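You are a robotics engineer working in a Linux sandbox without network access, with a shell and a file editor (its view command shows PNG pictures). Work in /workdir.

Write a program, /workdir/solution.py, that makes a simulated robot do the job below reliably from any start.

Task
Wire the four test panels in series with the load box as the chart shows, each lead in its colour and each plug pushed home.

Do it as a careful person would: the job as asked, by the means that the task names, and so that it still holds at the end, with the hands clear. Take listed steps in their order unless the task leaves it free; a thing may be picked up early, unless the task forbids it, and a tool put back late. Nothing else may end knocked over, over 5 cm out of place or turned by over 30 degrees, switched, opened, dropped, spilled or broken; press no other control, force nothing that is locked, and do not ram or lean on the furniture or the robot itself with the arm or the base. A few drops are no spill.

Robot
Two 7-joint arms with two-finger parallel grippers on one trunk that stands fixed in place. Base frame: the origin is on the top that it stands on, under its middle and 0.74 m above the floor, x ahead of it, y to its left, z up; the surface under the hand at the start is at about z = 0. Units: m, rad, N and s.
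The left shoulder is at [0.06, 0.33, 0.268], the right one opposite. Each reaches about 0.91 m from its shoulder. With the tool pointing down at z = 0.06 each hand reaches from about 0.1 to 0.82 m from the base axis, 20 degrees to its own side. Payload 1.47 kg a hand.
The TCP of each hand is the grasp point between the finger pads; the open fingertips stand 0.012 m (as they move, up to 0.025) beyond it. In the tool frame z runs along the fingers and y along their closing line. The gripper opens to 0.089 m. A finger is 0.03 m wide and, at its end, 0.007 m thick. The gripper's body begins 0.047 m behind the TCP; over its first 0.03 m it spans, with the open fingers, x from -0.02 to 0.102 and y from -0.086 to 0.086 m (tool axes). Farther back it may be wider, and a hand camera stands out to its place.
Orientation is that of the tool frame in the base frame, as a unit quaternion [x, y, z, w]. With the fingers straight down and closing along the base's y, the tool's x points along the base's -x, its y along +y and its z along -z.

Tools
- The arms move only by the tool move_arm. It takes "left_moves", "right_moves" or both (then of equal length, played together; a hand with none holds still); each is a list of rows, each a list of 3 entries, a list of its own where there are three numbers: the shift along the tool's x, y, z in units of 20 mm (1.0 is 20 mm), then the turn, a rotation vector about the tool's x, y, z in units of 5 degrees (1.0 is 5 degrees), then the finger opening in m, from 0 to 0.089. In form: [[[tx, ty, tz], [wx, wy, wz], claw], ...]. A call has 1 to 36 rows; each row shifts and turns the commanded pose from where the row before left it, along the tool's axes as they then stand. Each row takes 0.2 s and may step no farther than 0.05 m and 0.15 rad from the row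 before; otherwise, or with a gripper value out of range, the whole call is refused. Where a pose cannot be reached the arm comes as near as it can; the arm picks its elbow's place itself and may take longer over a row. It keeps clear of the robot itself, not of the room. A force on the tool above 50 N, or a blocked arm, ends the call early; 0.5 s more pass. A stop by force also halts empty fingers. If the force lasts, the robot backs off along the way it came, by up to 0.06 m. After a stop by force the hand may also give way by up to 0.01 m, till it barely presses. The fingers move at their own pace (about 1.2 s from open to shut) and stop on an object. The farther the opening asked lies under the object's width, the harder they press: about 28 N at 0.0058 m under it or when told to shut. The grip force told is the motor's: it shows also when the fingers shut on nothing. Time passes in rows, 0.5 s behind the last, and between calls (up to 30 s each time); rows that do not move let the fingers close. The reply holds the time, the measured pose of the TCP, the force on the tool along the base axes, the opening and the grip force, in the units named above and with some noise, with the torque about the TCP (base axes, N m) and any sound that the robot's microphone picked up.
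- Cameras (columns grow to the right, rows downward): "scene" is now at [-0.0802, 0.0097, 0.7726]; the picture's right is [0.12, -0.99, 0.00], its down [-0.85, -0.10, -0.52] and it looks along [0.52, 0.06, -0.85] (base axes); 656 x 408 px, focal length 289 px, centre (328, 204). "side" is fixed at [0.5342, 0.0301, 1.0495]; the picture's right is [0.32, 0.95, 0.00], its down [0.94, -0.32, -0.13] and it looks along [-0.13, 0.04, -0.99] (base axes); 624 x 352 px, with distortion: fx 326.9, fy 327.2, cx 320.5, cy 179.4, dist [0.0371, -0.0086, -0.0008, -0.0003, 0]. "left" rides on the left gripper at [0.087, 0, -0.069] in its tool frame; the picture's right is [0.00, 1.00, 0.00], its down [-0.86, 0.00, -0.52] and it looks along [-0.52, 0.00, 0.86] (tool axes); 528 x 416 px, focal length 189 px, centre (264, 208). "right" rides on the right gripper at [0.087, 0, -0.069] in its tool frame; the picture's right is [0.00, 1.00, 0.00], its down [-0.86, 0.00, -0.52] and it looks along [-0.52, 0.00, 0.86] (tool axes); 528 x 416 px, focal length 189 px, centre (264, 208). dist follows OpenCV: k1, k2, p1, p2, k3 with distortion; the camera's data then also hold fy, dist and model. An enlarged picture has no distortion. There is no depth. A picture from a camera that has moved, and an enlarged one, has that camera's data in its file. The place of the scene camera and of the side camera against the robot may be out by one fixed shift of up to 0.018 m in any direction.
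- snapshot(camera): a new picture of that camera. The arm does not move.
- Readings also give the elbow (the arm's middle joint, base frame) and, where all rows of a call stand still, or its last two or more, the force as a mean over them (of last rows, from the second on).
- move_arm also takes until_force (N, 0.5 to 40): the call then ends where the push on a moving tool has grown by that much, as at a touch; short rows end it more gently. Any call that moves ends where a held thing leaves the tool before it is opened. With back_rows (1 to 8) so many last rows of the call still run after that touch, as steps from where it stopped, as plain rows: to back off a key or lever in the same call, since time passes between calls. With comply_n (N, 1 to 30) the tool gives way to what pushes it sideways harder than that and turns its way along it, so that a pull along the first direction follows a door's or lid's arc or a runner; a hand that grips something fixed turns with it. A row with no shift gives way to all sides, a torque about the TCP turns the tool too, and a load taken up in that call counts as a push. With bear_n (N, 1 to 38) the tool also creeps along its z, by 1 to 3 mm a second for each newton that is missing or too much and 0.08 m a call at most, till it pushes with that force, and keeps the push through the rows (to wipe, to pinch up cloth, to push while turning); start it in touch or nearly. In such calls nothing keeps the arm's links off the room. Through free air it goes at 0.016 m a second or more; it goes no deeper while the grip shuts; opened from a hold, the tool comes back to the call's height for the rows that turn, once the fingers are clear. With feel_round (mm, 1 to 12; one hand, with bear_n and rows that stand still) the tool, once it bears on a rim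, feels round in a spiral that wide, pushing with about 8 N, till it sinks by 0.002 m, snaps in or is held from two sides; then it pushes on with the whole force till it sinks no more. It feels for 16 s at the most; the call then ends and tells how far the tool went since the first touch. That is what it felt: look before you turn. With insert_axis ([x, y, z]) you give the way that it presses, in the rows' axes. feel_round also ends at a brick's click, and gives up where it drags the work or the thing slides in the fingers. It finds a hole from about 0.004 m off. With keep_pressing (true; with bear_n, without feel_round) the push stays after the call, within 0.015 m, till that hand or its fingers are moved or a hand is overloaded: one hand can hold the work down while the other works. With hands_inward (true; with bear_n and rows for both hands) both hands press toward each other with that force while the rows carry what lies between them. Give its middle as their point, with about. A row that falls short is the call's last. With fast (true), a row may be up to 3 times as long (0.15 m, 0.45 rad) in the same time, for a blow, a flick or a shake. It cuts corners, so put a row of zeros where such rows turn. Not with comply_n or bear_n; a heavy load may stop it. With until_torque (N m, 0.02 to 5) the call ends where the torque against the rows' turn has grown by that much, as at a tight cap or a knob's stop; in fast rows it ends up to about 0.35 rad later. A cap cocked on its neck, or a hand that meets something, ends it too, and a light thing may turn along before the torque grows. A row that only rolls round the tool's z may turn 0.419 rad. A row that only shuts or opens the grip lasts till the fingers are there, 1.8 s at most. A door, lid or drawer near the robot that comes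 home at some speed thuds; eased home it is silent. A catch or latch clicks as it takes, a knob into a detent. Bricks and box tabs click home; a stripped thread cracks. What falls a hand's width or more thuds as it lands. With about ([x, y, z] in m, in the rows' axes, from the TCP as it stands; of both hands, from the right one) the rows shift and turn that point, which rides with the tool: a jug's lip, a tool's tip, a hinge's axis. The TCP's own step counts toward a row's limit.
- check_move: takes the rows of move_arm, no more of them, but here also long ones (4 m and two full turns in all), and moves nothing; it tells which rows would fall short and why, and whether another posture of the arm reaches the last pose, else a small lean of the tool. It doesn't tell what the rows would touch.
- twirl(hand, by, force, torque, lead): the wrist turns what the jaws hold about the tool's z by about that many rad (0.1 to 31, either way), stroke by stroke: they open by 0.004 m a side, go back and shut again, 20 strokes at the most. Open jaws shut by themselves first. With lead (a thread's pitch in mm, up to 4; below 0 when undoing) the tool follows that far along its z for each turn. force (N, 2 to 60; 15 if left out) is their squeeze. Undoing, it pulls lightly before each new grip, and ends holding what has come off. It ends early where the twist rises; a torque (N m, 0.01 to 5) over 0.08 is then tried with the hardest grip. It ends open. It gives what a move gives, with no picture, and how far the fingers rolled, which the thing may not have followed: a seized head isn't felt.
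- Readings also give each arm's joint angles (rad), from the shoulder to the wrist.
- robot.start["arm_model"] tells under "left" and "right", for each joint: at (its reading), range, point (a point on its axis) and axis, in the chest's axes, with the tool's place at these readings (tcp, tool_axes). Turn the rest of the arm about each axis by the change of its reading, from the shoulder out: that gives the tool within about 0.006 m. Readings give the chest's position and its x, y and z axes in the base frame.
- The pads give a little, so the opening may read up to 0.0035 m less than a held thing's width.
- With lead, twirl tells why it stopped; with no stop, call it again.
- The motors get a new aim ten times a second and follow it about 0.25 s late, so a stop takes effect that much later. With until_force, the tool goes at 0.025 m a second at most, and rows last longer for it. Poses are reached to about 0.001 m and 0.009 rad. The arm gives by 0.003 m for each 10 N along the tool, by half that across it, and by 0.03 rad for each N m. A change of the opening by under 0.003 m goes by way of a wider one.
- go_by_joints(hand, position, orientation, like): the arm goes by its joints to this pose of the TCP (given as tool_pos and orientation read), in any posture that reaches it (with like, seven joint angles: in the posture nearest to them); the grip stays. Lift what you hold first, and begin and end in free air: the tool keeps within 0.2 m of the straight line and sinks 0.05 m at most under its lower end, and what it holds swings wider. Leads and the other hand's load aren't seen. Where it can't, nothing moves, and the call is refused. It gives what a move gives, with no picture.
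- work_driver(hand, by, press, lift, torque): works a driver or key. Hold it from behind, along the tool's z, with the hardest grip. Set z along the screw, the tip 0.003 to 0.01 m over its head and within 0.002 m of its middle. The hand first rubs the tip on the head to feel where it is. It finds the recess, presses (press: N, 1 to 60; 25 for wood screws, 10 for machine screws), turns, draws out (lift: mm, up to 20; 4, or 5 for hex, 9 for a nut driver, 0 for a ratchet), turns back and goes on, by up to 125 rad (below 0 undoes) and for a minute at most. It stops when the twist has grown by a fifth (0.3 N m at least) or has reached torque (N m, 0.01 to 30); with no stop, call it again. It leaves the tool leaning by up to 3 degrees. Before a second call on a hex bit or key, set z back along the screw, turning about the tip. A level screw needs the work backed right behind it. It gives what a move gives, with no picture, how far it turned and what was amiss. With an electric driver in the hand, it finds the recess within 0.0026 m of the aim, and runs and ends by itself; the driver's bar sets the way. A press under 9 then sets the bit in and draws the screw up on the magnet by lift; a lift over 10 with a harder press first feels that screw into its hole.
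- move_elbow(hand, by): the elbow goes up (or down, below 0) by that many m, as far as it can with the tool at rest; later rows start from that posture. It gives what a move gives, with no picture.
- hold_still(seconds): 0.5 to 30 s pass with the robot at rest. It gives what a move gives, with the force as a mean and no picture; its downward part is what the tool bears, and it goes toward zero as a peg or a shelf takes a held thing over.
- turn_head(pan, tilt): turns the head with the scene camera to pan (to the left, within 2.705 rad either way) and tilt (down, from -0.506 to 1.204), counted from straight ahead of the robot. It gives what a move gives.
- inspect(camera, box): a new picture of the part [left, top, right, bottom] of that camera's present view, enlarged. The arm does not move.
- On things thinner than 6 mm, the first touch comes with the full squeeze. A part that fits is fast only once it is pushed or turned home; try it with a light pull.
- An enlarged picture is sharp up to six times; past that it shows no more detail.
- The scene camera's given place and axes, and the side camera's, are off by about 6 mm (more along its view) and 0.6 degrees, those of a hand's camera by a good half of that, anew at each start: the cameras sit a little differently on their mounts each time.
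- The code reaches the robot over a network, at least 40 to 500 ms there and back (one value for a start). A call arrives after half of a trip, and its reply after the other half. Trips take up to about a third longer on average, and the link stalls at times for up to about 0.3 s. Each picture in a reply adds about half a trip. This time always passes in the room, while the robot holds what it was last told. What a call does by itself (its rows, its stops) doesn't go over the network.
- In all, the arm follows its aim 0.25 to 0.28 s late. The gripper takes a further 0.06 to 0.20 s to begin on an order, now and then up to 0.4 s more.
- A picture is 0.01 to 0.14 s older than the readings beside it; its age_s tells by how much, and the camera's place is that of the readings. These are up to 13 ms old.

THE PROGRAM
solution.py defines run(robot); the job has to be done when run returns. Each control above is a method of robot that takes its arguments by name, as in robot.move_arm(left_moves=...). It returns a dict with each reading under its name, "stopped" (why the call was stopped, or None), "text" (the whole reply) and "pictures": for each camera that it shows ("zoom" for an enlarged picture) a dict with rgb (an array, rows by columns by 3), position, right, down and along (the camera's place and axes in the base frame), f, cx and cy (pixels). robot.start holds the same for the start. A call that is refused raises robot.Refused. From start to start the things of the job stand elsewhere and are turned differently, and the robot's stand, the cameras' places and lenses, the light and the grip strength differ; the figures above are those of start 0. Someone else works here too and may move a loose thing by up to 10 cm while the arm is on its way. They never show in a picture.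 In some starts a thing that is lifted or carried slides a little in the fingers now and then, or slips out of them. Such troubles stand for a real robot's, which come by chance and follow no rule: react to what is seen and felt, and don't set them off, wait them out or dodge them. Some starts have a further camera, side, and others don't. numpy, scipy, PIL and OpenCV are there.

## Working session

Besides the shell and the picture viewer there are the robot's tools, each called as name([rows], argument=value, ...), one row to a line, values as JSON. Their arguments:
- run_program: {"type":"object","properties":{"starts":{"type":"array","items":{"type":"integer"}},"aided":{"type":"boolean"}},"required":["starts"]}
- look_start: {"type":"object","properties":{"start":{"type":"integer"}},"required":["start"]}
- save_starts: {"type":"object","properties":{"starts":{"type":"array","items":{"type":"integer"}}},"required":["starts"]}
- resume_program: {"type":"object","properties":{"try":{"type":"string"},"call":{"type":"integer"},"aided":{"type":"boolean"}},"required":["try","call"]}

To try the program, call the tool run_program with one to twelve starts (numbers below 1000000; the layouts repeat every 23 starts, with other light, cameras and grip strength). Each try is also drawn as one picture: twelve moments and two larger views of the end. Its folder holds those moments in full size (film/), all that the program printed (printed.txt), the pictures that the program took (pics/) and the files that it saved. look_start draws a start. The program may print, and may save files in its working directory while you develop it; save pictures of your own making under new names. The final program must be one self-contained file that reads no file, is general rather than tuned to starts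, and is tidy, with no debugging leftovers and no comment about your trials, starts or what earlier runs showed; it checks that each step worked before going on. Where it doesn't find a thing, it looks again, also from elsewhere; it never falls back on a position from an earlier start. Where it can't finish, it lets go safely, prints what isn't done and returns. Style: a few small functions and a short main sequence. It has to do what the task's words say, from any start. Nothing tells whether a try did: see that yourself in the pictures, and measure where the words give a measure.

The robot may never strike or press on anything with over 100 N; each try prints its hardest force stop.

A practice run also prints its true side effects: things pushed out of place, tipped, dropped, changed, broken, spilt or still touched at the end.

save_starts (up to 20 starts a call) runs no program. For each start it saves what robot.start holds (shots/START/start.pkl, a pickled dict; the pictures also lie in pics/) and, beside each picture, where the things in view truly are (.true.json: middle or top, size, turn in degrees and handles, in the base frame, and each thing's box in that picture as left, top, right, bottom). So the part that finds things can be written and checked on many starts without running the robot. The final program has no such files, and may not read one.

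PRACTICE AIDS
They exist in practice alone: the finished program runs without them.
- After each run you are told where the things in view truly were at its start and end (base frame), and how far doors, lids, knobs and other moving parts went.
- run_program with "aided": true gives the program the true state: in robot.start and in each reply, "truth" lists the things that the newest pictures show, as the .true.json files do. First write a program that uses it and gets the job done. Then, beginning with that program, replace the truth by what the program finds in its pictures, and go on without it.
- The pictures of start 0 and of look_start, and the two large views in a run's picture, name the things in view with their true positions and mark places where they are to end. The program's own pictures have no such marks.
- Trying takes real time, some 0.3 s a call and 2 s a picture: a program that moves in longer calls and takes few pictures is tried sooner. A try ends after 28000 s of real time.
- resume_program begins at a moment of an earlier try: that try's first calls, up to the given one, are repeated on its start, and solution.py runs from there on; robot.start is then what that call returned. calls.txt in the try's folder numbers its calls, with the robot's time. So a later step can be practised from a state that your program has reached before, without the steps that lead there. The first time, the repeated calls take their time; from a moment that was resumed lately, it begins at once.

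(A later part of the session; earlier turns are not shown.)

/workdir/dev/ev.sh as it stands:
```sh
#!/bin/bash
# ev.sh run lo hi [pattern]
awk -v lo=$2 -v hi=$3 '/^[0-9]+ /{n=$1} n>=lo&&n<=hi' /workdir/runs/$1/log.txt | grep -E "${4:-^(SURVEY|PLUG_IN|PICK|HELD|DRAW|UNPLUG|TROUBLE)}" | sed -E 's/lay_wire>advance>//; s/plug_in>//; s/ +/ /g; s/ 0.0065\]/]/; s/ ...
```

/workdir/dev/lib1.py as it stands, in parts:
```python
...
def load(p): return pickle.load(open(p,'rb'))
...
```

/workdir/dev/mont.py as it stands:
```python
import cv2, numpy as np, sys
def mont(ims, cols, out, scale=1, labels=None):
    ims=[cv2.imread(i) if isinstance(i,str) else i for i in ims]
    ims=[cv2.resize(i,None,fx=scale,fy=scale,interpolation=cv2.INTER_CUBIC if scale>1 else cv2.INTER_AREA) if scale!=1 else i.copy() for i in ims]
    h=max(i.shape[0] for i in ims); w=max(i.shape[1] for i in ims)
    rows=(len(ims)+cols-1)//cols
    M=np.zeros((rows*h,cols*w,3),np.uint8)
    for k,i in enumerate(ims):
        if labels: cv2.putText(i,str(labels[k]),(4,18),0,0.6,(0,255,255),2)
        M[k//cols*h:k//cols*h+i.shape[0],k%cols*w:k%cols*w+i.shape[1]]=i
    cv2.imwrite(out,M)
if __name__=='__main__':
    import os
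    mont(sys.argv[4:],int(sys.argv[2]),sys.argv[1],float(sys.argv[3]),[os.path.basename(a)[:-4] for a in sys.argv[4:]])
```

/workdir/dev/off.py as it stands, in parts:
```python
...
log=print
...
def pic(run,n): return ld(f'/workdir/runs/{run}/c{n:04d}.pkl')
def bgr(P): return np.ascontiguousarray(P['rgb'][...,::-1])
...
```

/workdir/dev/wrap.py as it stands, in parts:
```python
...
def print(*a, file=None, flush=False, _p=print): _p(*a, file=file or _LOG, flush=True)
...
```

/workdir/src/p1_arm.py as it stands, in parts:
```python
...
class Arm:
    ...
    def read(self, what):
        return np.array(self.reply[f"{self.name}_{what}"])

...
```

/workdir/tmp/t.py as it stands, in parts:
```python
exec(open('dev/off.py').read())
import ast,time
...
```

View /workdir/tmp/a.png

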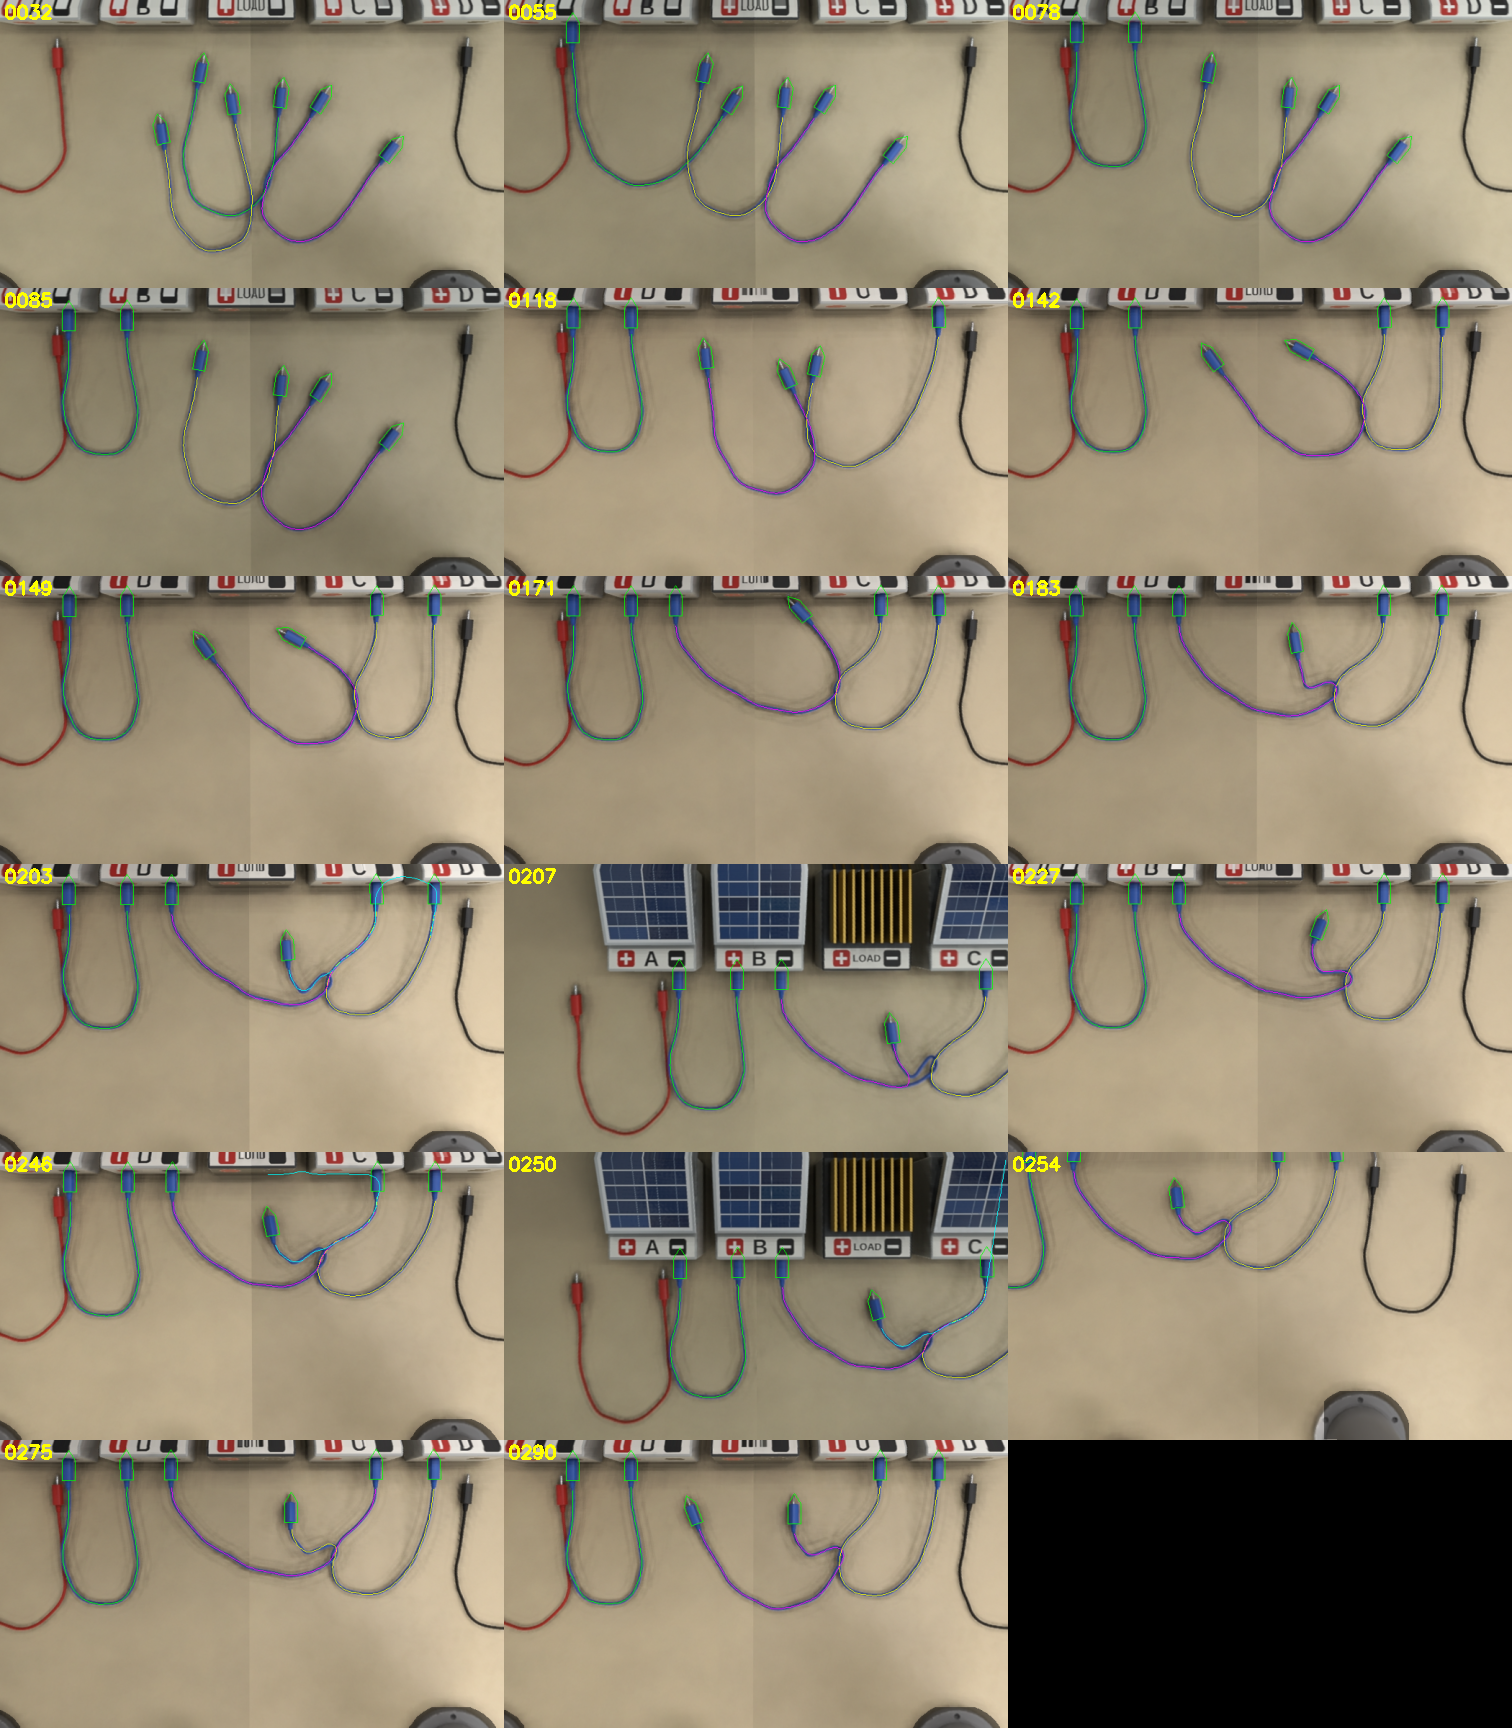

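save_starts(starts=[25,34,48,57])

```text
shots/25: start.pkl, pics/000_scene.true.json, pics/000_right.true.json, pics/000_left.true.json, pics/000_side.true.json
shots/34: start.pkl, pics/000_scene.true.json, pics/000_right.true.json, pics/000_left.true.json, pics/000_side.true.json
shots/48: start.pkl, pics/000_scene.true.json, pics/000_right.true.json, pics/000_left.true.json, pics/000_side.true.json
shots/57: start.pkl, pics/000_scene.true.json, pics/000_right.true.json, pics/000_left.true.json, pics/000_side.true.json
```

```bash
cd /workdir && cat dev/kin.py; python3 - <<'E'
import pickle,numpy as np
for s in (2,25,48,11,34,57,0,5,17):
    S=pickle.load(open(f'shots/{s}/start.pkl','rb')); print(s,S['left_tool_pos'],S['left_elbow'],S['right_tool_pos'],S['right_elbow'])
E
```

```text
import numpy as np
from scipy.spatial.transform import Rotation as Rot
from scipy.optimize import least_squares
def fk(M,q):
    R=np.eye(3); t=np.array([0,0,0.268]); pts=[]
    for a,p,q0,qq in zip(M['axis'],M['point'],M['at'],q):
        p=np.array(p); pts.append(R@p+t)
        r=Rot.from_rotvec(np.array(a)/np.linalg.norm(a)*(qq-q0)).as_matrix()
        t=t+R@(p-r@p); R=R@r
    return R@np.array(M['tcp'])+t, R@np.array(M['tool_axes']).T, np.array(pts)
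def ik(M,p,R,q0,w=1e-3):
    def f(q):
        a,b,_=fk(M,q)
        return np.r_[a-p,0.3*Rot.from_matrix(b@R.T).as_rotvec(),w*q[2]*10,w*0.1*(q-q0)]
    r=least_squares(f,q0); return r.x,np.abs(r.fun[:6]).max()
2 [0.3739, 0.1161, 0.3389] [0.0247, 0.3621, 0.5601] [0.3528, -0.17, 0.3502] [0.0275, -0.4419, 0.5439]
25 [0.3648, 0.1422, 0.34] [0.037, 0.416, 0.5534] [0.363, -0.1467, 0.3663] [0.0314, -0.4086, 0.5524]
48 [0.443, 0.1344, 0.2741] [0.0786, 0.3546, 0.5617] [0.4046, -0.2247, 0.3039] [0.0642, -0.4848, 0.5235]
11 [0.463, 0.001, 0.3591] [0.1406, 0.2752, 0.5482] [0.3712, -0.3603, 0.3329] [-0.0113, -0.1853, 0.5186]
34 [0.316, 0.0532, 0.3795] [0.021, 0.3544, 0.5624] [0.3631, -0.2869, 0.3214] [0.025, -0.5287, 0.4833]
57 [0.4629, 0.0004, 0.3641] [0.142, 0.2744, 0.5468] [0.3748, -0.2717, 0.3256] [0.0353, -0.514, 0.499]
0 [0.5239, 0.3915, 0.2769] [0.2057, 0.1267, 0.4274] [0.3814, -0.0882, 0.3467] [0.0468, -0.3526, 0.5651]
5 [0.3637, 0.1453, 0.3432] [0.036, 0.4154, 0.5538] [0.3577, -0.1597, 0.3659] [0.0357, -0.4316, 0.5451]
17 [0.4628, -0.0069, 0.2914] [0.1434, 0.2732, 0.547] [0.3647, -0.2847, 0.3761] [0.0452, -0.5262, 0.4927]
```

```bash
cd /workdir && python3 - <<'E'
import re,glob,collections
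exec(open('dev/off.py').read())
R=[];ims=[];Ls=[];B=[]
C=collections.Counter()
for f in sorted(glob.glob('runs/010_*/log.txt')):
    r=f.split('/')[1]
    for l in open(f):
        if l.startswith('HELD'):
            v=[float(x) for x in re.findall(r'-?\d+\.?\d*',l)]
            if len(v)==12: R.append([int(r[9:])]+v)
        if l.startswith('HOME'):
            w=l.split(); B.append((float(w[4]),float(w[6])))
            if abs(float(w[6]))>1.05 and len(ims)<12: ims.append(bgr(pic(r,int(w[1])))); Ls.append(f'{r[9:]}:{w[1]} {w[4]} {w[6]} {w[8]}')
        for m in re.findall(r"'([^']{12,})'",l): C[re.sub(r'[\d.]+','#',m)[:70]]+=1
R=np.array(R); ok=np.abs(R[:,12])<5
print(len(R),'small pitch err x',(R[ok,2]-R[ok,9]).std(),(R[ok,2]-R[ok,9]).mean(),'z',(R[ok,4]-R[ok,11]).std(),(R[ok,4]-R[ok,11]).mean(),'stripes min',R[:,8].min())
print(R[ok&(np.abs(R[:,4]-R[:,11])>1.6)][:,[0,1,2,4,5,6,9,11,12]])
print(R[~ok][:,[0,1,2,4,5,6,9,11,12]])
B=np.array(B); print(np.percentile(B[:,0],[0,1,5,50]),np.percentile(B[:,1],[1,5,50,95]))
for k,v in C.most_common(): print(v,k)
mont(ims,6,'tmp/a.png',0.6,Ls)
E
```

```text
149 small pitch err x 1.512192373162736 -0.45511811023622006 z 2.126786958405927 0.3976377952755907 stripes min 1.3
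[[ 11.  102.   33.9  22.3  -1.3  21.6  33.4  20.6   0. ]
 [ 11.  185.   33.7  18.2   3.8  20.4  32.3  20.9   0. ]
 [ 13.  167.   32.5  24.   -4.6  21.4  33.5  21.9  -4. ]
 [  2.  181.   31.6  20.6   0.7  21.   32.   18.8   1. ]
 [  2.  218.   34.6  24.2   1.   24.8  33.8  26.2   0. ]
 [  2.  278.   31.4  18.3   3.4  20.1  32.   16.2   4. ]
 [  5.  506.   33.2  22.6  -3.6  20.5  35.2  20.7  -2. ]
 [  7.   43.   32.   20.3   1.3  21.   34.6  17.4   3. ]
 [  7.   66.   32.9  18.5   2.6  20.   33.9  20.1   0. ]
 [  7.   97.   34.2  17.9   5.3  21.1  32.7  21.3   0. ]
 [  7.  712.   31.9  24.3  -0.9  23.8  33.   22.2  -1. ]
 [  7.  985.   31.6  20.9  -0.2  20.8  33.6  19.2   0. ]
 [  8.  120.   34.1  21.6  -1.4  20.8  34.3  19.9   1. ]
 [  9.  156.   38.2  25.   -2.9  23.   39.7  23.1  -2. ]
 [  9.  289.   34.3  21.6  -1.9  20.5  34.9  19.7   0. ]
 [  9.  934.   22.7  45.9 -44.5  23.6  37.7  23.9  -4. ]]
[[  0.  106.   33.3  16.6   6.4  20.3  35.4  13.5   9. ]
 [  5.  449.   30.1  28.5  -8.3  24.1  32.9  27.4 -16. ]
 [  5.  459.   30.   28.8  -8.9  24.1  32.9  28.3 -16. ]
 [  5.  487.   29.9  28.9 -10.1  23.6  33.6  27.1 -15. ]
 [  7.  195.   31.1  29.3 -11.4  23.1  33.7  24.4 -11. ]
 [  7.  219.   31.3  25.4 -10.1  19.8  34.4  24.1 -16. ]
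 [  7.  238.   30.   27.5 -12.4  20.9  33.3  23.7 -14. ]
 [  7.  267.   28.8  30.6 -19.8  20.2  33.3  23.2 -16. ]
 [  7.  331.   28.4  26.1 -11.4  20.4  31.7  25.6 -21. ]
 [  7.  350.   28.9  29.  -17.4  19.9  33.1  22.1 -14. ]
 [  7.  423.   32.9  26.   -9.2  20.7  35.2  22.5  -8. ]
 [  7.  561.   31.4  24.8  -8.9  19.9  33.8  21.8  -8. ]
 [  7.  599.   32.   29.  -13.8  21.1  35.8  23.2 -11. ]
 [  9.  118.   30.6  26.8 -10.5  21.1  33.2  22.9  -9. ]
 [  9.  136.   27.3  31.4 -13.7  24.8  30.3  28.3 -14. ]
 [  9.  176.   27.8  27.5  -9.3  22.9  31.   27.9 -21. ]
 [  9.  195.   26.   28.1  -9.3  23.8  28.8  29.6 -21. ]
 [  9.  215.   25.3  27.4 -10.1  22.9  27.8  27.9 -22. ]
 [  9.  235.   27.8  30.6 -11.2  25.1  30.6  30.5 -24. ]
 [  9.  405.   41.5  30.3  -9.7  23.2  45.   23.4  -6. ]
 [  9.  810.   31.8  30.6  -8.3  25.9  35.   26.6  -6. ]
 [  9.  954.   32.2  17.   11.4  23.5  34.1  13.1  13. ]]
[0.016  0.0689 0.0805 0.101 ] [-1.2  -0.9  -0.1   3.79]
351 stops so far: #
327 hardest press of base, trunk or arm so far: # N
182 stopped in row # (left hand): the force on the tool changed by as much
173 stopped in row # (right hand): the force on the tool changed by as muc
86 stops so far: #, the hardest at # N
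37 stopped in row # (right hand): it sank and bears again, or is held fro
31 stopped in row # (left hand): it sank and bears again, or is held from
26 the left forearm leant on something, up to # N
25 the right tool went since the first touch: [#, #, #]
18 the left tool went since the first touch: [#, #, #]
17 stopped (left hand): the arm was blocked; the commanded pose is now th
7 the left tool went since the first touch: [#, -#, #]
7 the right tool went since the first touch: [#, -#, #]
3 the left tool went since the first touch: [#, #, -#]
3 the left tool went since the first touch: [#, -#, -#]
3 the right tool went since the first touch: [#, #, -#]
2 the right tool went since the first touch: [#, -#, -#]
1 stopped (right hand): the force on the tool passed its limit at # N (t
1 left hand out of reach, approached as far as the arm can: row # (row #
1 stopped in row # (left hand): the held thing left the tool; the comman
```

View /workdir/tmp/a.png

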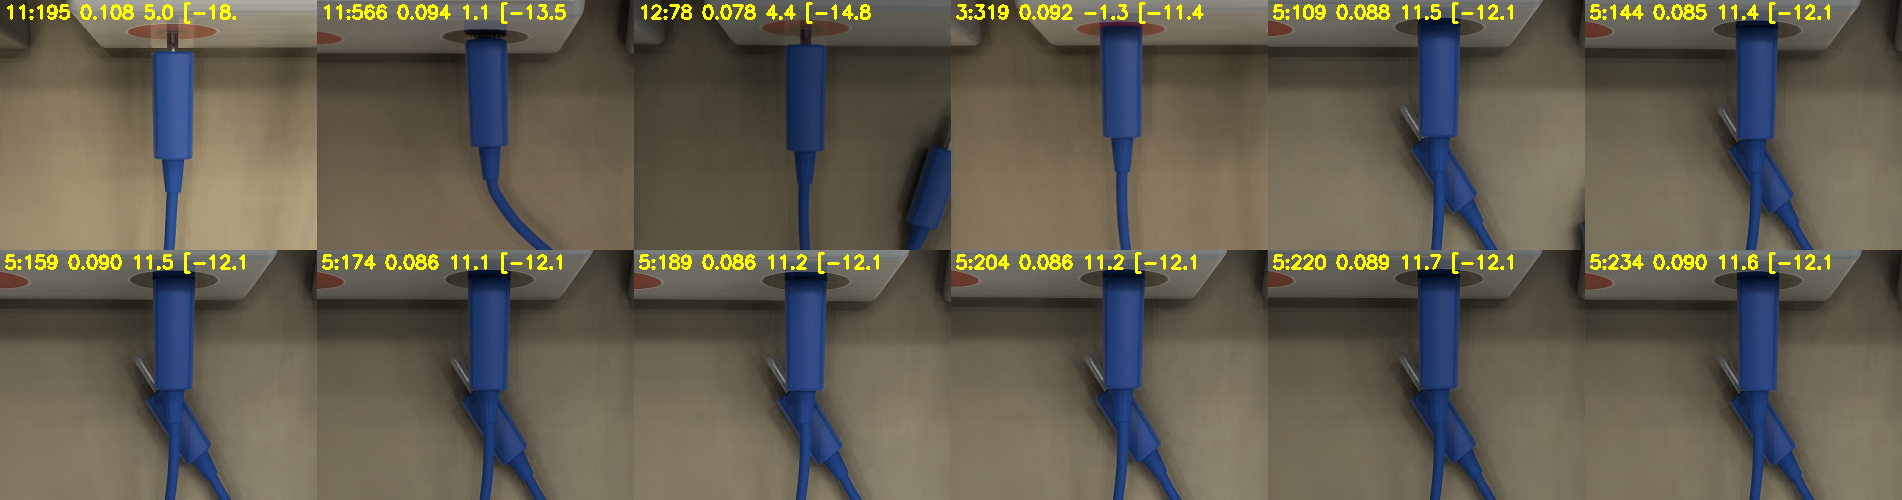

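```bash
cd /workdir && dev/ev.sh 010_start11 185 193 '.' 210 | grep -v inspect; dev/ev.sh 010_start12 67 76 '.' 210| grep -v inspect; grep -h "held thing left" runs/010_*/log.txt | cut -c1-140; python3 - <<'E'
exec(open('dev/off.py').read())
L=[(9,175),(9,176),(9,235),(5,449),(7,331),(9,954),(7,96),(7,97),(11,184),(11,185),(9,933),(9,934)]
mont([bgr(pic(f'010_start{s}',n)) for s,n in L],6,'tmp/a.png',0.6,L)
E
```

```text
HELD 185 pin [33.7 0. 18.2] pitch 3.8 level 20.4 len 9.2 stripes 1.8 true tip [32.3 -0.4 20.9] pitch 0
186 insert_plug>move R t=421.5 [0.4295, -0.2066, 0.0539] yaw -0.1 F [0.1, -0.6, 0.3] w 0.0127 ey -0.3004 {'until_force': 5} 
187 insert_plug>settle>move R t=422.5 [0.4302, -0.2076, 0.0547] yaw 0.5 F [0.5, -1.0, -1.1] w 0.0127 ey -0.3031 
188 insert_plug>move R t=425.0 [0.4377, -0.208, 0.0551] yaw 0.5 F [-1.5, -0.4, 1.6] w 0.0127 ey -0.3034 {'until_force': 4} ['stopped in row 8 (right hand): the force on the tool changed by as much as was asked;
 touch depth 1.1 [1.1392 0.1606 1.0281]
189 insert_plug>rest R t=428.2 [0.4455, -0.2086, 0.0573] yaw 0.8 F [-1.9, 1.6, -0.6] w 0.0127 ey -0.297 {'bear_n': 15, 'feel_round': 4} ['the right tool went since the first touch: [0.0076, -0.0005, 0.0022]', '
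190 insert_plug>push_home>rest R t=430.6 [0.4477, -0.2082, 0.056] yaw 0.9 F [-17.4, -0.5, 7.1] w 0.0127 ey -0.2984 {'bear_n': 18} 
 final depth 10.2 [10.2016 0.2184 0.5214]
191 let_go>set_claw>rest R t=432.5 [0.4478, -0.2083, 0.056] yaw 0.9 F [-0.3, -0.2, -1.6] w 0.0248 ey -0.2984 
192 let_go>move R t=434.2 [0.4535, -0.2083, 0.0689] yaw 0.7 F [-5.5, 0.9, 5.7] w 0.0248 ey -0.3007 {'until_force': 8} ['stopped in row 3 (right hand): the force on the tool changed by as much as was asked; the 
193 let_go>rise>move R t=435.7 [0.4574, -0.2091, 0.1472] yaw 0.9 F [0.6, 0.0, -0.3] w 0.0248 ey -0.3181 
67 insert_plug>held_pin>move L t=127.5 [0.4225, 0.1608, 0.0831] yaw 0.5 F [-0.1, -0.4, 0.3] w 0.0129 ey 0.3063 {'until_force': 5} 
HELD 68 pin [35.2 0. 23.2] pitch -0.1 level 23.1 len 10.3 stripes 1.8 true tip [36.5 0.1 23. ] pitch 0
69 insert_plug>move L t=129.6 [0.424, 0.1606, 0.0574] yaw 0.3 F [-0.1, 0.6, 0.1] w 0.0129 ey 0.2919 {'until_force': 5} 
70 insert_plug>settle>move L t=130.4 [0.425, 0.1619, 0.0583] yaw -0.1 F [0.6, 0.7, 0.6] w 0.0129 ey 0.2972 
71 insert_plug>settle>move L t=131.1 [0.4255, 0.1619, 0.0572] yaw 0.5 F [-0.2, -1.2, -0.8] w 0.0129 ey 0.2948 
72 insert_plug>move L t=133.6 [0.437, 0.162, 0.057] yaw 0.5 F [2.6, -0.5, -1.2] w 0.0129 ey 0.2923 {'until_force': 4} ['stopped in row 10 (left hand): the force on the tool changed by as much as was asked; the 
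 touch depth 5.3 [ 5.3071 0.4313 -0.2811]
73 insert_plug>push_home>rest L t=135.8 [0.4436, 0.162, 0.0541] yaw 0.1 F [-16.1, -1.0, 4.9] w 0.0129 ey 0.2874 {'bear_n': 18} 
 final depth 11.3 [11.2935 0.3616 -4.0866]
74 let_go>set_claw>rest L t=137.4 [0.4435, 0.1621, 0.0542] yaw 0.1 F [0.2, -0.1, -0.4] w 0.0249 ey 0.2874 
75 let_go>move L t=139.0 [0.4506, 0.1623, 0.0834] yaw 0.6 F [0.0, 0.6, 0.2] w 0.0249 ey 0.2971 {'until_force': 8} 
76 let_go>rise>move L t=140.2 [0.4498, 0.1608, 0.151] yaw 0.6 F [0.3, 0.3, 1.3] w 0.0249 ey 0.3171 
1041 lay_wire>advance>plug_in>draw_out>put_aside>carry>move L t=2214.1 [0.4083, 0.2485, 0.0663] yaw 13.2 F [0.9, -0.4, -0.5] w 0.0 ey 0.3216Traceback (most recent call last):
  File "<stdin>", line 3, in <module>
  File "<string>", line 9, in pic
  File "<string>", line 7, in ld
FileNotFoundError: [Errno 2] No such file or directory: '/workdir/runs/010_start9/c0175.pkl'
```

View /workdir/tmp/a.png

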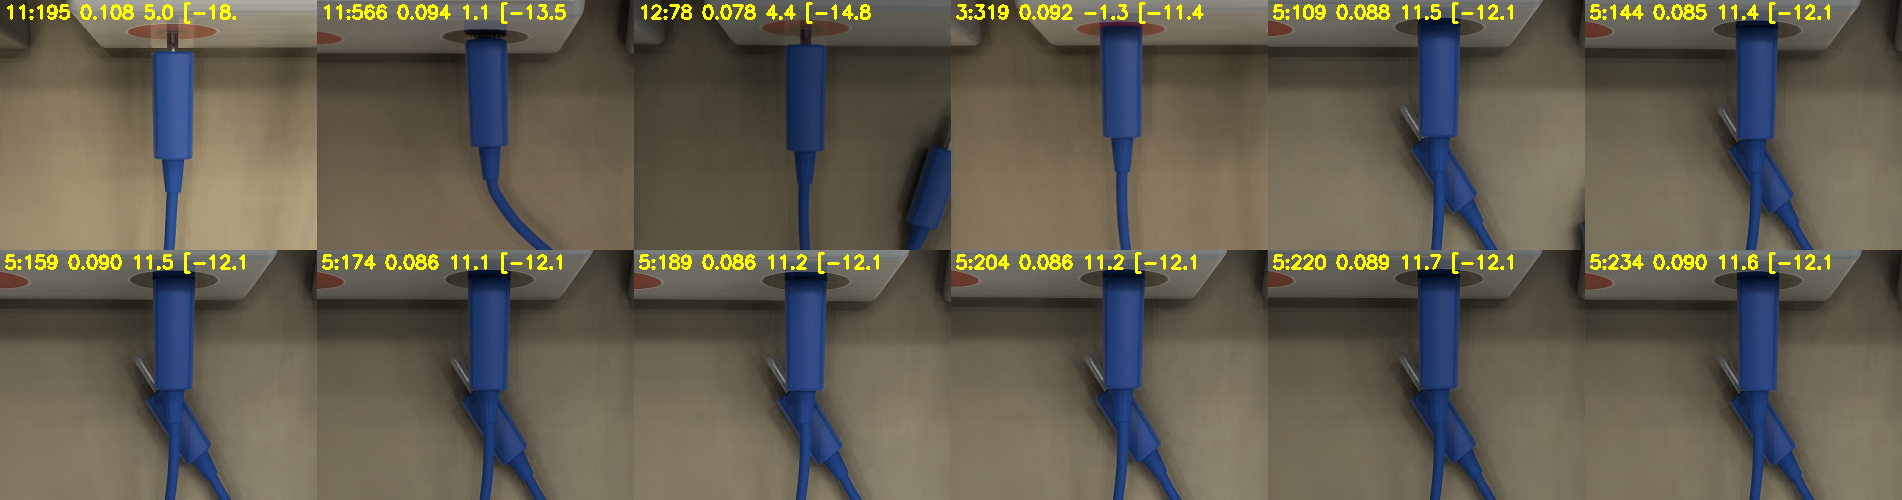

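```bash
cd /workdir && wc -l src/*.py dev/*.py dev/*.sh && cat src/p0_head.py src/p1_arm.py
```

```text
   54 src/p0_head.py
  154 src/p1_arm.py
  118 src/p2_row.py
  191 src/p3_leads.py
  149 src/p4_hand.py
  268 src/p5_job.py
   19 dev/cal.py
   31 dev/chk_open.py
   17 dev/geo.py
   15 dev/kin.py
   43 dev/lib0.py
   92 dev/lib1.py
   21 dev/m2.py
   39 dev/main_collect.py
   14 dev/mont.py
   32 dev/off.py
    5 dev/seq.py
   19 dev/sum.py
   23 dev/t1.py
   14 dev/top.py
   79 dev/wrap.py
    4 dev/build.sh
    3 dev/ev.sh
 1404 total
"""Wires four test panels in series with the load box, as the chart shows."""
import itertools
from dataclasses import dataclass

import cv2
import numpy as np
from scipy import ndimage
from scipy.optimize import least_squares
from scipy.spatial import cKDTree
from scipy.spatial.transform import Rotation

# The boxes, in m. Their ten sockets are numbered from the left: A+, A-, B+, B-, LOAD+, ...
BOX_PITCH, BOX_WIDTH, BOX_HEIGHT = 0.135, 0.111, 0.058
SOCKET_GAP, SOCKET_Z, DISC_RADIUS = 0.0585, 0.034, 0.0135

WIRES = [("blue", 1, 2), ("blue", 7, 8), ("blue", 3, 6), ("red", 0, 4), ("black", 5, 9)]

# A plug, in m. Its place is the middle of its square body.
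PLUG_SIDE, PLUG_BODY, PLUG_PIN, PLUG_BOOT = 0.013, 0.028, 0.014, 0.010
CABLE_LENGTH = 0.385

# The robot, in m.
SHOULDER = np.array([0.06, 0.33, 0.268])
SHOULDER_SET, UPPER_ARM, FOREARM, WRIST = 0.076, 0.2977, 0.3512, 0.247
CAMERA_IN_TOOL = np.array([0.087, 0.0, -0.069])
FINGER_REACH, FINGER_HALF_WIDTH, FINGER_THICKNESS = 0.0253, 0.015, 0.007
AJAR = 0.025
GRIP_BEHIND = 0.005
PIN_AHEAD = GRIP_BEHIND + PLUG_BODY / 2 + PLUG_PIN
HOVER_Z, CARRY_Z = 0.15, 0.082
UP = np.array([0.0, 0.0, 1.0])


class Trouble(Exception):
    """A step did not work out."""


def heading(yaw):
    return np.array([np.cos(yaw), np.sin(yaw), 0.0])


def at_height(point, z):
    return np.array([point[0], point[1], z])


def wrap(angle):
    return (angle + np.pi) % (2 * np.pi) - np.pi


def tool_axes(yaw, lean=0.0):
    """Fingers down with the camera on the side that yaw points to; lean swings them that way."""
    return Rotation.from_euler("ZY", [yaw, -lean]).as_matrix() @ np.diag([1.0, -1.0, -1.0])


# ---------------------------------------------------------------- arms and cameras

class View:
    """A picture with its camera's place. mount corrects that: a shift and a turn in camera axes."""

    def __init__(self, picture, mount=np.zeros(6)):
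        axes = np.column_stack([picture[key] for key in ("right", "down", "along")])
        self.picture = picture
        self.rgb = picture["rgb"]
        self.origin = picture["position"] + axes @ mount[:3]
        self.axes = axes @ Rotation.from_rotvec(mount[3:]).as_matrix()
        self.focal = picture["f"]
        self.centre = np.array([picture["cx"], picture["cy"]]) - 0.5

    def project(self, points):
        local = (points - self.origin) @ self.axes
        return self.centre + self.focal * local[..., :2] / np.maximum(local[..., 2:], 1e-3)

    def sees(self, points):
        pixels = self.project(points)
        return np.all((pixels >= 0) & (pixels <= np.array(self.rgb.shape[1::-1]) - 1), axis=-1)

    def colours(self, grid):
        """The colours at a two-dimensional array of points."""
        pixels = self.project(grid).astype(np.float32)
        return cv2.remap(self.rgb.astype(np.float32), pixels, None, cv2.INTER_LINEAR,
                         borderMode=cv2.BORDER_REPLICATE)

    def at_level(self, points, z):
        """Where the sight lines through these points pass the height z."""
        rays = points - self.origin
        return self.origin + rays * (z - self.origin[2]) / rays[..., 2:]


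def take_picture(robot, camera, box=None):
    if box is None:
        return robot.snapshot(camera=camera)["pictures"][camera]
    return robot.inspect(camera=camera, box=[int(round(edge)) for edge in box])["pictures"]["zoom"]


def box_around(view, points, most=6.0):
    """The smallest part of a full view, in its proportions, that holds these points."""
    size = np.array(view.rgb.shape[1::-1])
    pixels = np.clip(view.project(np.atleast_2d(points)), 0, size)
    half = size * np.clip(np.max(np.ptp(pixels, axis=0) / size), 1 / most, 1) / 2
    middle = np.clip((pixels.min(axis=0) + pixels.max(axis=0)) / 2, half, size - half)
    return np.r_[middle - half, middle + half]


class Arm:
    """One arm with its hand camera, moved by poses in the base frame."""

    def __init__(self, robot, name):
        self.robot, self.name = robot, name
        self.side = 1 if name == "left" else -1
        self.shoulder = SHOULDER * [1, self.side, 1]
        self.reply = robot.start
        self.claw = AJAR
        self.mount = np.zeros(6)
        self.parked = False

    def read(self, what):
        return np.array(self.reply[f"{self.name}_{what}"])

    @property
    def position(self):
        return self.read("tool_pos")

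    @property
    def axes(self):
        return Rotation.from_quat(self.read("orientation")).as_matrix()

    def send(self, rows, **options):
        self.parked = False
        for first in range(0, len(rows), 36):
            self.reply = self.robot.move_arm(**{f"{self.name}_moves": rows[first:first + 36]}, **options)
            if self.reply["stopped"]:
                return False
        return True

    def move(self, *poses, step=0.03, **options):
        """Goes straight from pose to pose, each a place and axes. Tells whether nothing stopped it."""
        place, axes, rows = self.position, self.axes, []
        for goal, goal_axes in poses:
            turn = Rotation.from_matrix(axes.T @ goal_axes).as_rotvec()
            count = int(max(np.linalg.norm(goal - place) / step, np.linalg.norm(turn) / 0.12)) + 1
            for _ in range(count):
                shift = axes.T @ (goal - place) / count
                rows.append([(shift / 0.02).tolist(), (np.degrees(turn) / count / 5).tolist(), self.claw])
                axes = axes @ Rotation.from_rotvec(turn / count).as_matrix()
            place = goal
        return self.send(rows, **options)

    def rest(self, rows=1, **options):
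        return self.send([[[0, 0, 0], [0, 0, 0], self.claw]] * rows, **options)

    def set_claw(self, opening):
        self.claw = opening
        self.rest()

    def posture(self, place, yaw, lean):
        """Joint angles near those that give this pose with the elbow straight up."""
        x, y, high = place - WRIST * tool_axes(yaw, lean)[:, 2] - self.shoulder
        bearing, out = np.arctan2(y, x), np.hypot(x, y) - SHOULDER_SET
        span = np.hypot(out, high)
        bend = np.arccos(np.clip((UPPER_ARM ** 2 + span ** 2 - FOREARM ** 2) / (2 * UPPER_ARM * span), -1, 1))
        upper_tilt = np.arctan2(out, high) - bend
        fore_tilt = np.arctan2(out - UPPER_ARM * np.sin(upper_tilt), high - UPPER_ARM * np.cos(upper_tilt))
        second, fourth = upper_tilt - 0.1773, fore_tilt + 0.2225
        return [-self.side * bearing, second, 0.0, fourth - second, 0.0, np.pi - fourth,
                self.side * (yaw - bearing)]

    def swing(self, place, yaw=0.0, lean=0.0):
        """Takes the empty hand through free air, ending elbow up and so clear of the walls."""
        self.parked = False
        self.reply = self.robot.go_by_joints(
            hand=self.name, position=[float(v) for v in place],
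            orientation=Rotation.from_matrix(tool_axes(yaw, lean)).as_quat().tolist(),
            like=[float(v) for v in self.posture(place, yaw, lean)])
        if self.reply["stopped"]:
            raise Trouble(f"the {self.name} arm was stopped on its way")

    def reaches(self, place, yaw):
        """Whether the hand gets there and above it, fingers down, without its wrist winding up."""
        x, y, z = at_height(place, max(place[2], HOVER_Z) + WRIST) - self.shoulder
        return (np.hypot(x, y) > 0.225 and np.hypot(np.hypot(x, y) - SHOULDER_SET, z) < UPPER_ARM + FOREARM - 0.02
                and abs(yaw - np.arctan2(y, x)) < 2.85)

    def settle(self, place, axes):
        for _ in range(3):
            if np.linalg.norm(place - self.position) > 0.0009:
                self.move((self.position + 0.8 * (place - self.position), axes))

    def rise(self, height):
        if self.position[2] < height - 0.005:
            self.move((at_height(self.position, height), self.axes))

    def park(self):
        if not self.parked:
            self.rise(0.16)
            self.swing(np.array([0.34, 0.42 * self.side, 0.36]))
            self.parked = True

    def look(self, box=None):
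        return View(take_picture(self.robot, self.name, box), self.mount)

    def look_at(self, points):
        """An enlarged view that holds these points."""
        start, axes = self.robot.start["pictures"][self.name], self.axes
        full = dict(start, position=self.position + axes @ CAMERA_IN_TOOL, right=axes[:, 1],
                    down=axes @ [-0.856, 0, -0.517], along=axes @ [-0.517, 0, 0.856])
        return self.look(box_around(View(full, self.mount), points))
```

```bash
cd /workdir && cat src/p2_row.py
```

```text
# ---------------------------------------------------------------- the boxes

class Row:
    """The ten sockets. A plug goes into one along its yaw."""

    def __init__(self, red_discs):
        along = red_discs[0] - red_discs[-1]
        self.yaw = np.arctan2(-along[0], along[1])
        self.inward, self.left = heading(self.yaw), heading(self.yaw + np.pi / 2)
        self.sockets = np.array([disc - gap * self.left for disc in red_discs for gap in (0, SOCKET_GAP)])
        self.middle = at_height(self.sockets.mean(axis=0), 0)

    def point(self, before, left, z=0.0):
        return self.middle - before * self.inward + left * self.left + z * UP

    def before(self, socket, gap=0.012):
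        """Where the fingers are while the pin that they hold stands so far before this socket."""
        return self.sockets[socket] - (gap + PIN_AHEAD) * self.inward

    def distance(self, points):
        """How far these points are from the block of boxes, seen from above."""
        before = (self.middle - points) @ self.inward
        beside = np.abs((points - self.middle) @ self.left) - 2 * BOX_PITCH - BOX_WIDTH / 2
        return np.hypot(np.maximum(before, 0), np.maximum(beside, 0))


def redness(rgb):
    return (rgb[..., 0] - rgb[..., 1]) / (rgb[..., 0] + rgb[..., 1] + 20)


def spot_row(robot):
    """Finds the boxes roughly with the head camera, by their red discs and red plus signs."""
    x, y = np.meshgrid(np.arange(0.3, 0.7, 0.004), np.arange(-0.3, 0.3, 0.004))
    middle = np.stack([x, y, np.full_like(x, SOCKET_Z)], axis=-1)
    for pan, tilt in ((0.0, 0.75), (0.3, 0.9), (-0.3, 0.9)):
        robot.turn_head(pan=pan, tilt=tilt)
        bench = np.array([[0.35, 0.55, 0], [0.35, -0.55, 0], [0.7, 0, BOX_HEIGHT]])
        view = View(take_picture(robot, "scene", box_around(View(take_picture(robot, "scene")), bench)))
        red = ramp(redness(cv2.GaussianBlur(view.rgb.astype(np.float32), (0, 0), 1.0)), 0.08, 0.33)
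        finds = []
        for yaw in np.radians(np.arange(-25, 26)):
            steps = np.outer(BOX_PITCH * np.arange(2, -3, -1), heading(yaw + np.pi / 2))
            marks = np.vstack([steps, steps + 0.017 * heading(yaw) + (BOX_HEIGHT - SOCKET_Z) * UP])
            score = np.mean([cv2.remap(red, view.project(middle + mark).astype(np.float32), None, cv2.INTER_LINEAR)
                             for mark in marks], axis=0)
            finds.append((score.max(), middle.reshape(-1, 3)[score.argmax()] + steps))
        score, discs = max(finds, key=lambda find: find[0])
        log('row', score, discs[2])  #D
        if score > 0.5:
            return Row(discs)
    raise Trouble("the boxes were not found")


def red_disc_pixel(view, guess, row):
    """The middle of the red socket disc near guess, or None unless all of it shows."""
    across, up = np.meshgrid(np.arange(-0.04, 0.04, 0.00025), np.arange(-0.06, 0.06, 0.00025))
    grid = guess + across[..., None] * row.left + up[..., None] * UP
    colours = cv2.GaussianBlur(view.colours(grid), (0, 0), 1.5)
    red = (colours[..., 0] - colours[..., 1]) * view.sees(grid)
    mask = red > 0.6 * np.median(red[view.sees(grid)]) + 0.4 * np.percentile(red, 97)
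    outlines, _ = cv2.findContours(mask.astype(np.uint8), cv2.RETR_EXTERNAL, cv2.CHAIN_APPROX_NONE)
    for outline in outlines:
        area = cv2.contourArea(outline)
        if not 0.6 < area * 0.00025 ** 2 / (np.pi * DISC_RADIUS ** 2) < 1.7:
            continue
        (u, v), sizes, angle = cv2.fitEllipse(outline)
        oval = cv2.ellipse(np.zeros(mask.shape, np.uint8), ((u, v), sizes, angle), 1, -1) > 0
        blob = cv2.drawContours(np.zeros(mask.shape, np.uint8), [outline], 0, 1, -1) > 0
        if np.sum(oval ^ blob) < 0.045 * area and mask[blob].mean() > 0.87:
            return view.project(grid[0, 0] + 0.00025 * (u * row.left + v * UP))
    return None


def fit_discs(sightings, discs):
    """Fits the red discs and both camera mounts to sightings of (hand, box, picture, pixel)."""
    def misfit(values):
        places, mounts = values[:15].reshape(5, 3), values[15:].reshape(2, 6)
        seen = [(View(picture, mounts[hand]).project(places[box]) - pixel) / picture["f"] / 0.001
                for hand, box, picture, pixel in sightings]
        return np.r_[np.ravel(seen), (places[:, 2] - SOCKET_Z) / 0.0005,
                     np.ravel(mounts / np.repeat([0.01, 0.02], 3))]

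    fit = least_squares(misfit, np.r_[np.ravel(discs), np.zeros(12)], loss="soft_l1", x_scale=0.001)
    return fit.x[:15].reshape(5, 3), fit.x[15:].reshape(2, 6), fit.fun[:2 * len(sightings)]


def measure_row(arms, row):
    """Looks at the red discs from several sides with each hand; that also trues the hand cameras."""
    looks = [(90, 0, 0.16, 0.28, 0.28), (90, 0, 0.10, 0.17, 0.22), (0, 35, 0.11, 0.0, 0.26),
             (-90, 30, 0.12, 0.12, 0.25), (-90, 0, 0.16, -0.02, 0.28)]
    pictures = []
    for hand, arm in enumerate(arms):
        for turn, lean, before, aside, z in looks:
            yaw, lean = row.yaw + arm.side * np.radians(turn), np.radians(lean)
            eye = row.point(before, SOCKET_GAP / 2 + arm.side * aside, z)
            try:
                arm.swing(eye - tool_axes(yaw, lean) @ CAMERA_IN_TOOL, yaw, lean)
            except arm.robot.Refused:
                continue
            pictures.append((hand, arm.look().picture))
        arm.park()
    for _ in range(2):
        sightings = []
        for (hand, picture), (box, disc) in itertools.product(pictures, enumerate(row.sockets[::2])):
            view = View(picture, arms[hand].mount)
            pixel = red_disc_pixel(view, disc, row) if view.sees(disc) else None
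            if pixel is not None:
                sightings.append((hand, box, picture, pixel))
        if min(np.bincount([sighting[0] for sighting in sightings], minlength=2)) < 6:
            raise Trouble("the sockets were not seen clearly")
        discs, mounts, misfit = fit_discs(sightings, row.sockets[::2])
        log('cal', len(sightings), np.sqrt(np.mean(misfit ** 2)), np.abs(misfit).max(), discs.T.ravel(), 'MOUNT', mounts.round(5).tolist())  #D
        row = Row(discs)
        for arm, mount in zip(arms, mounts):
            arm.mount = mount
    return row
```

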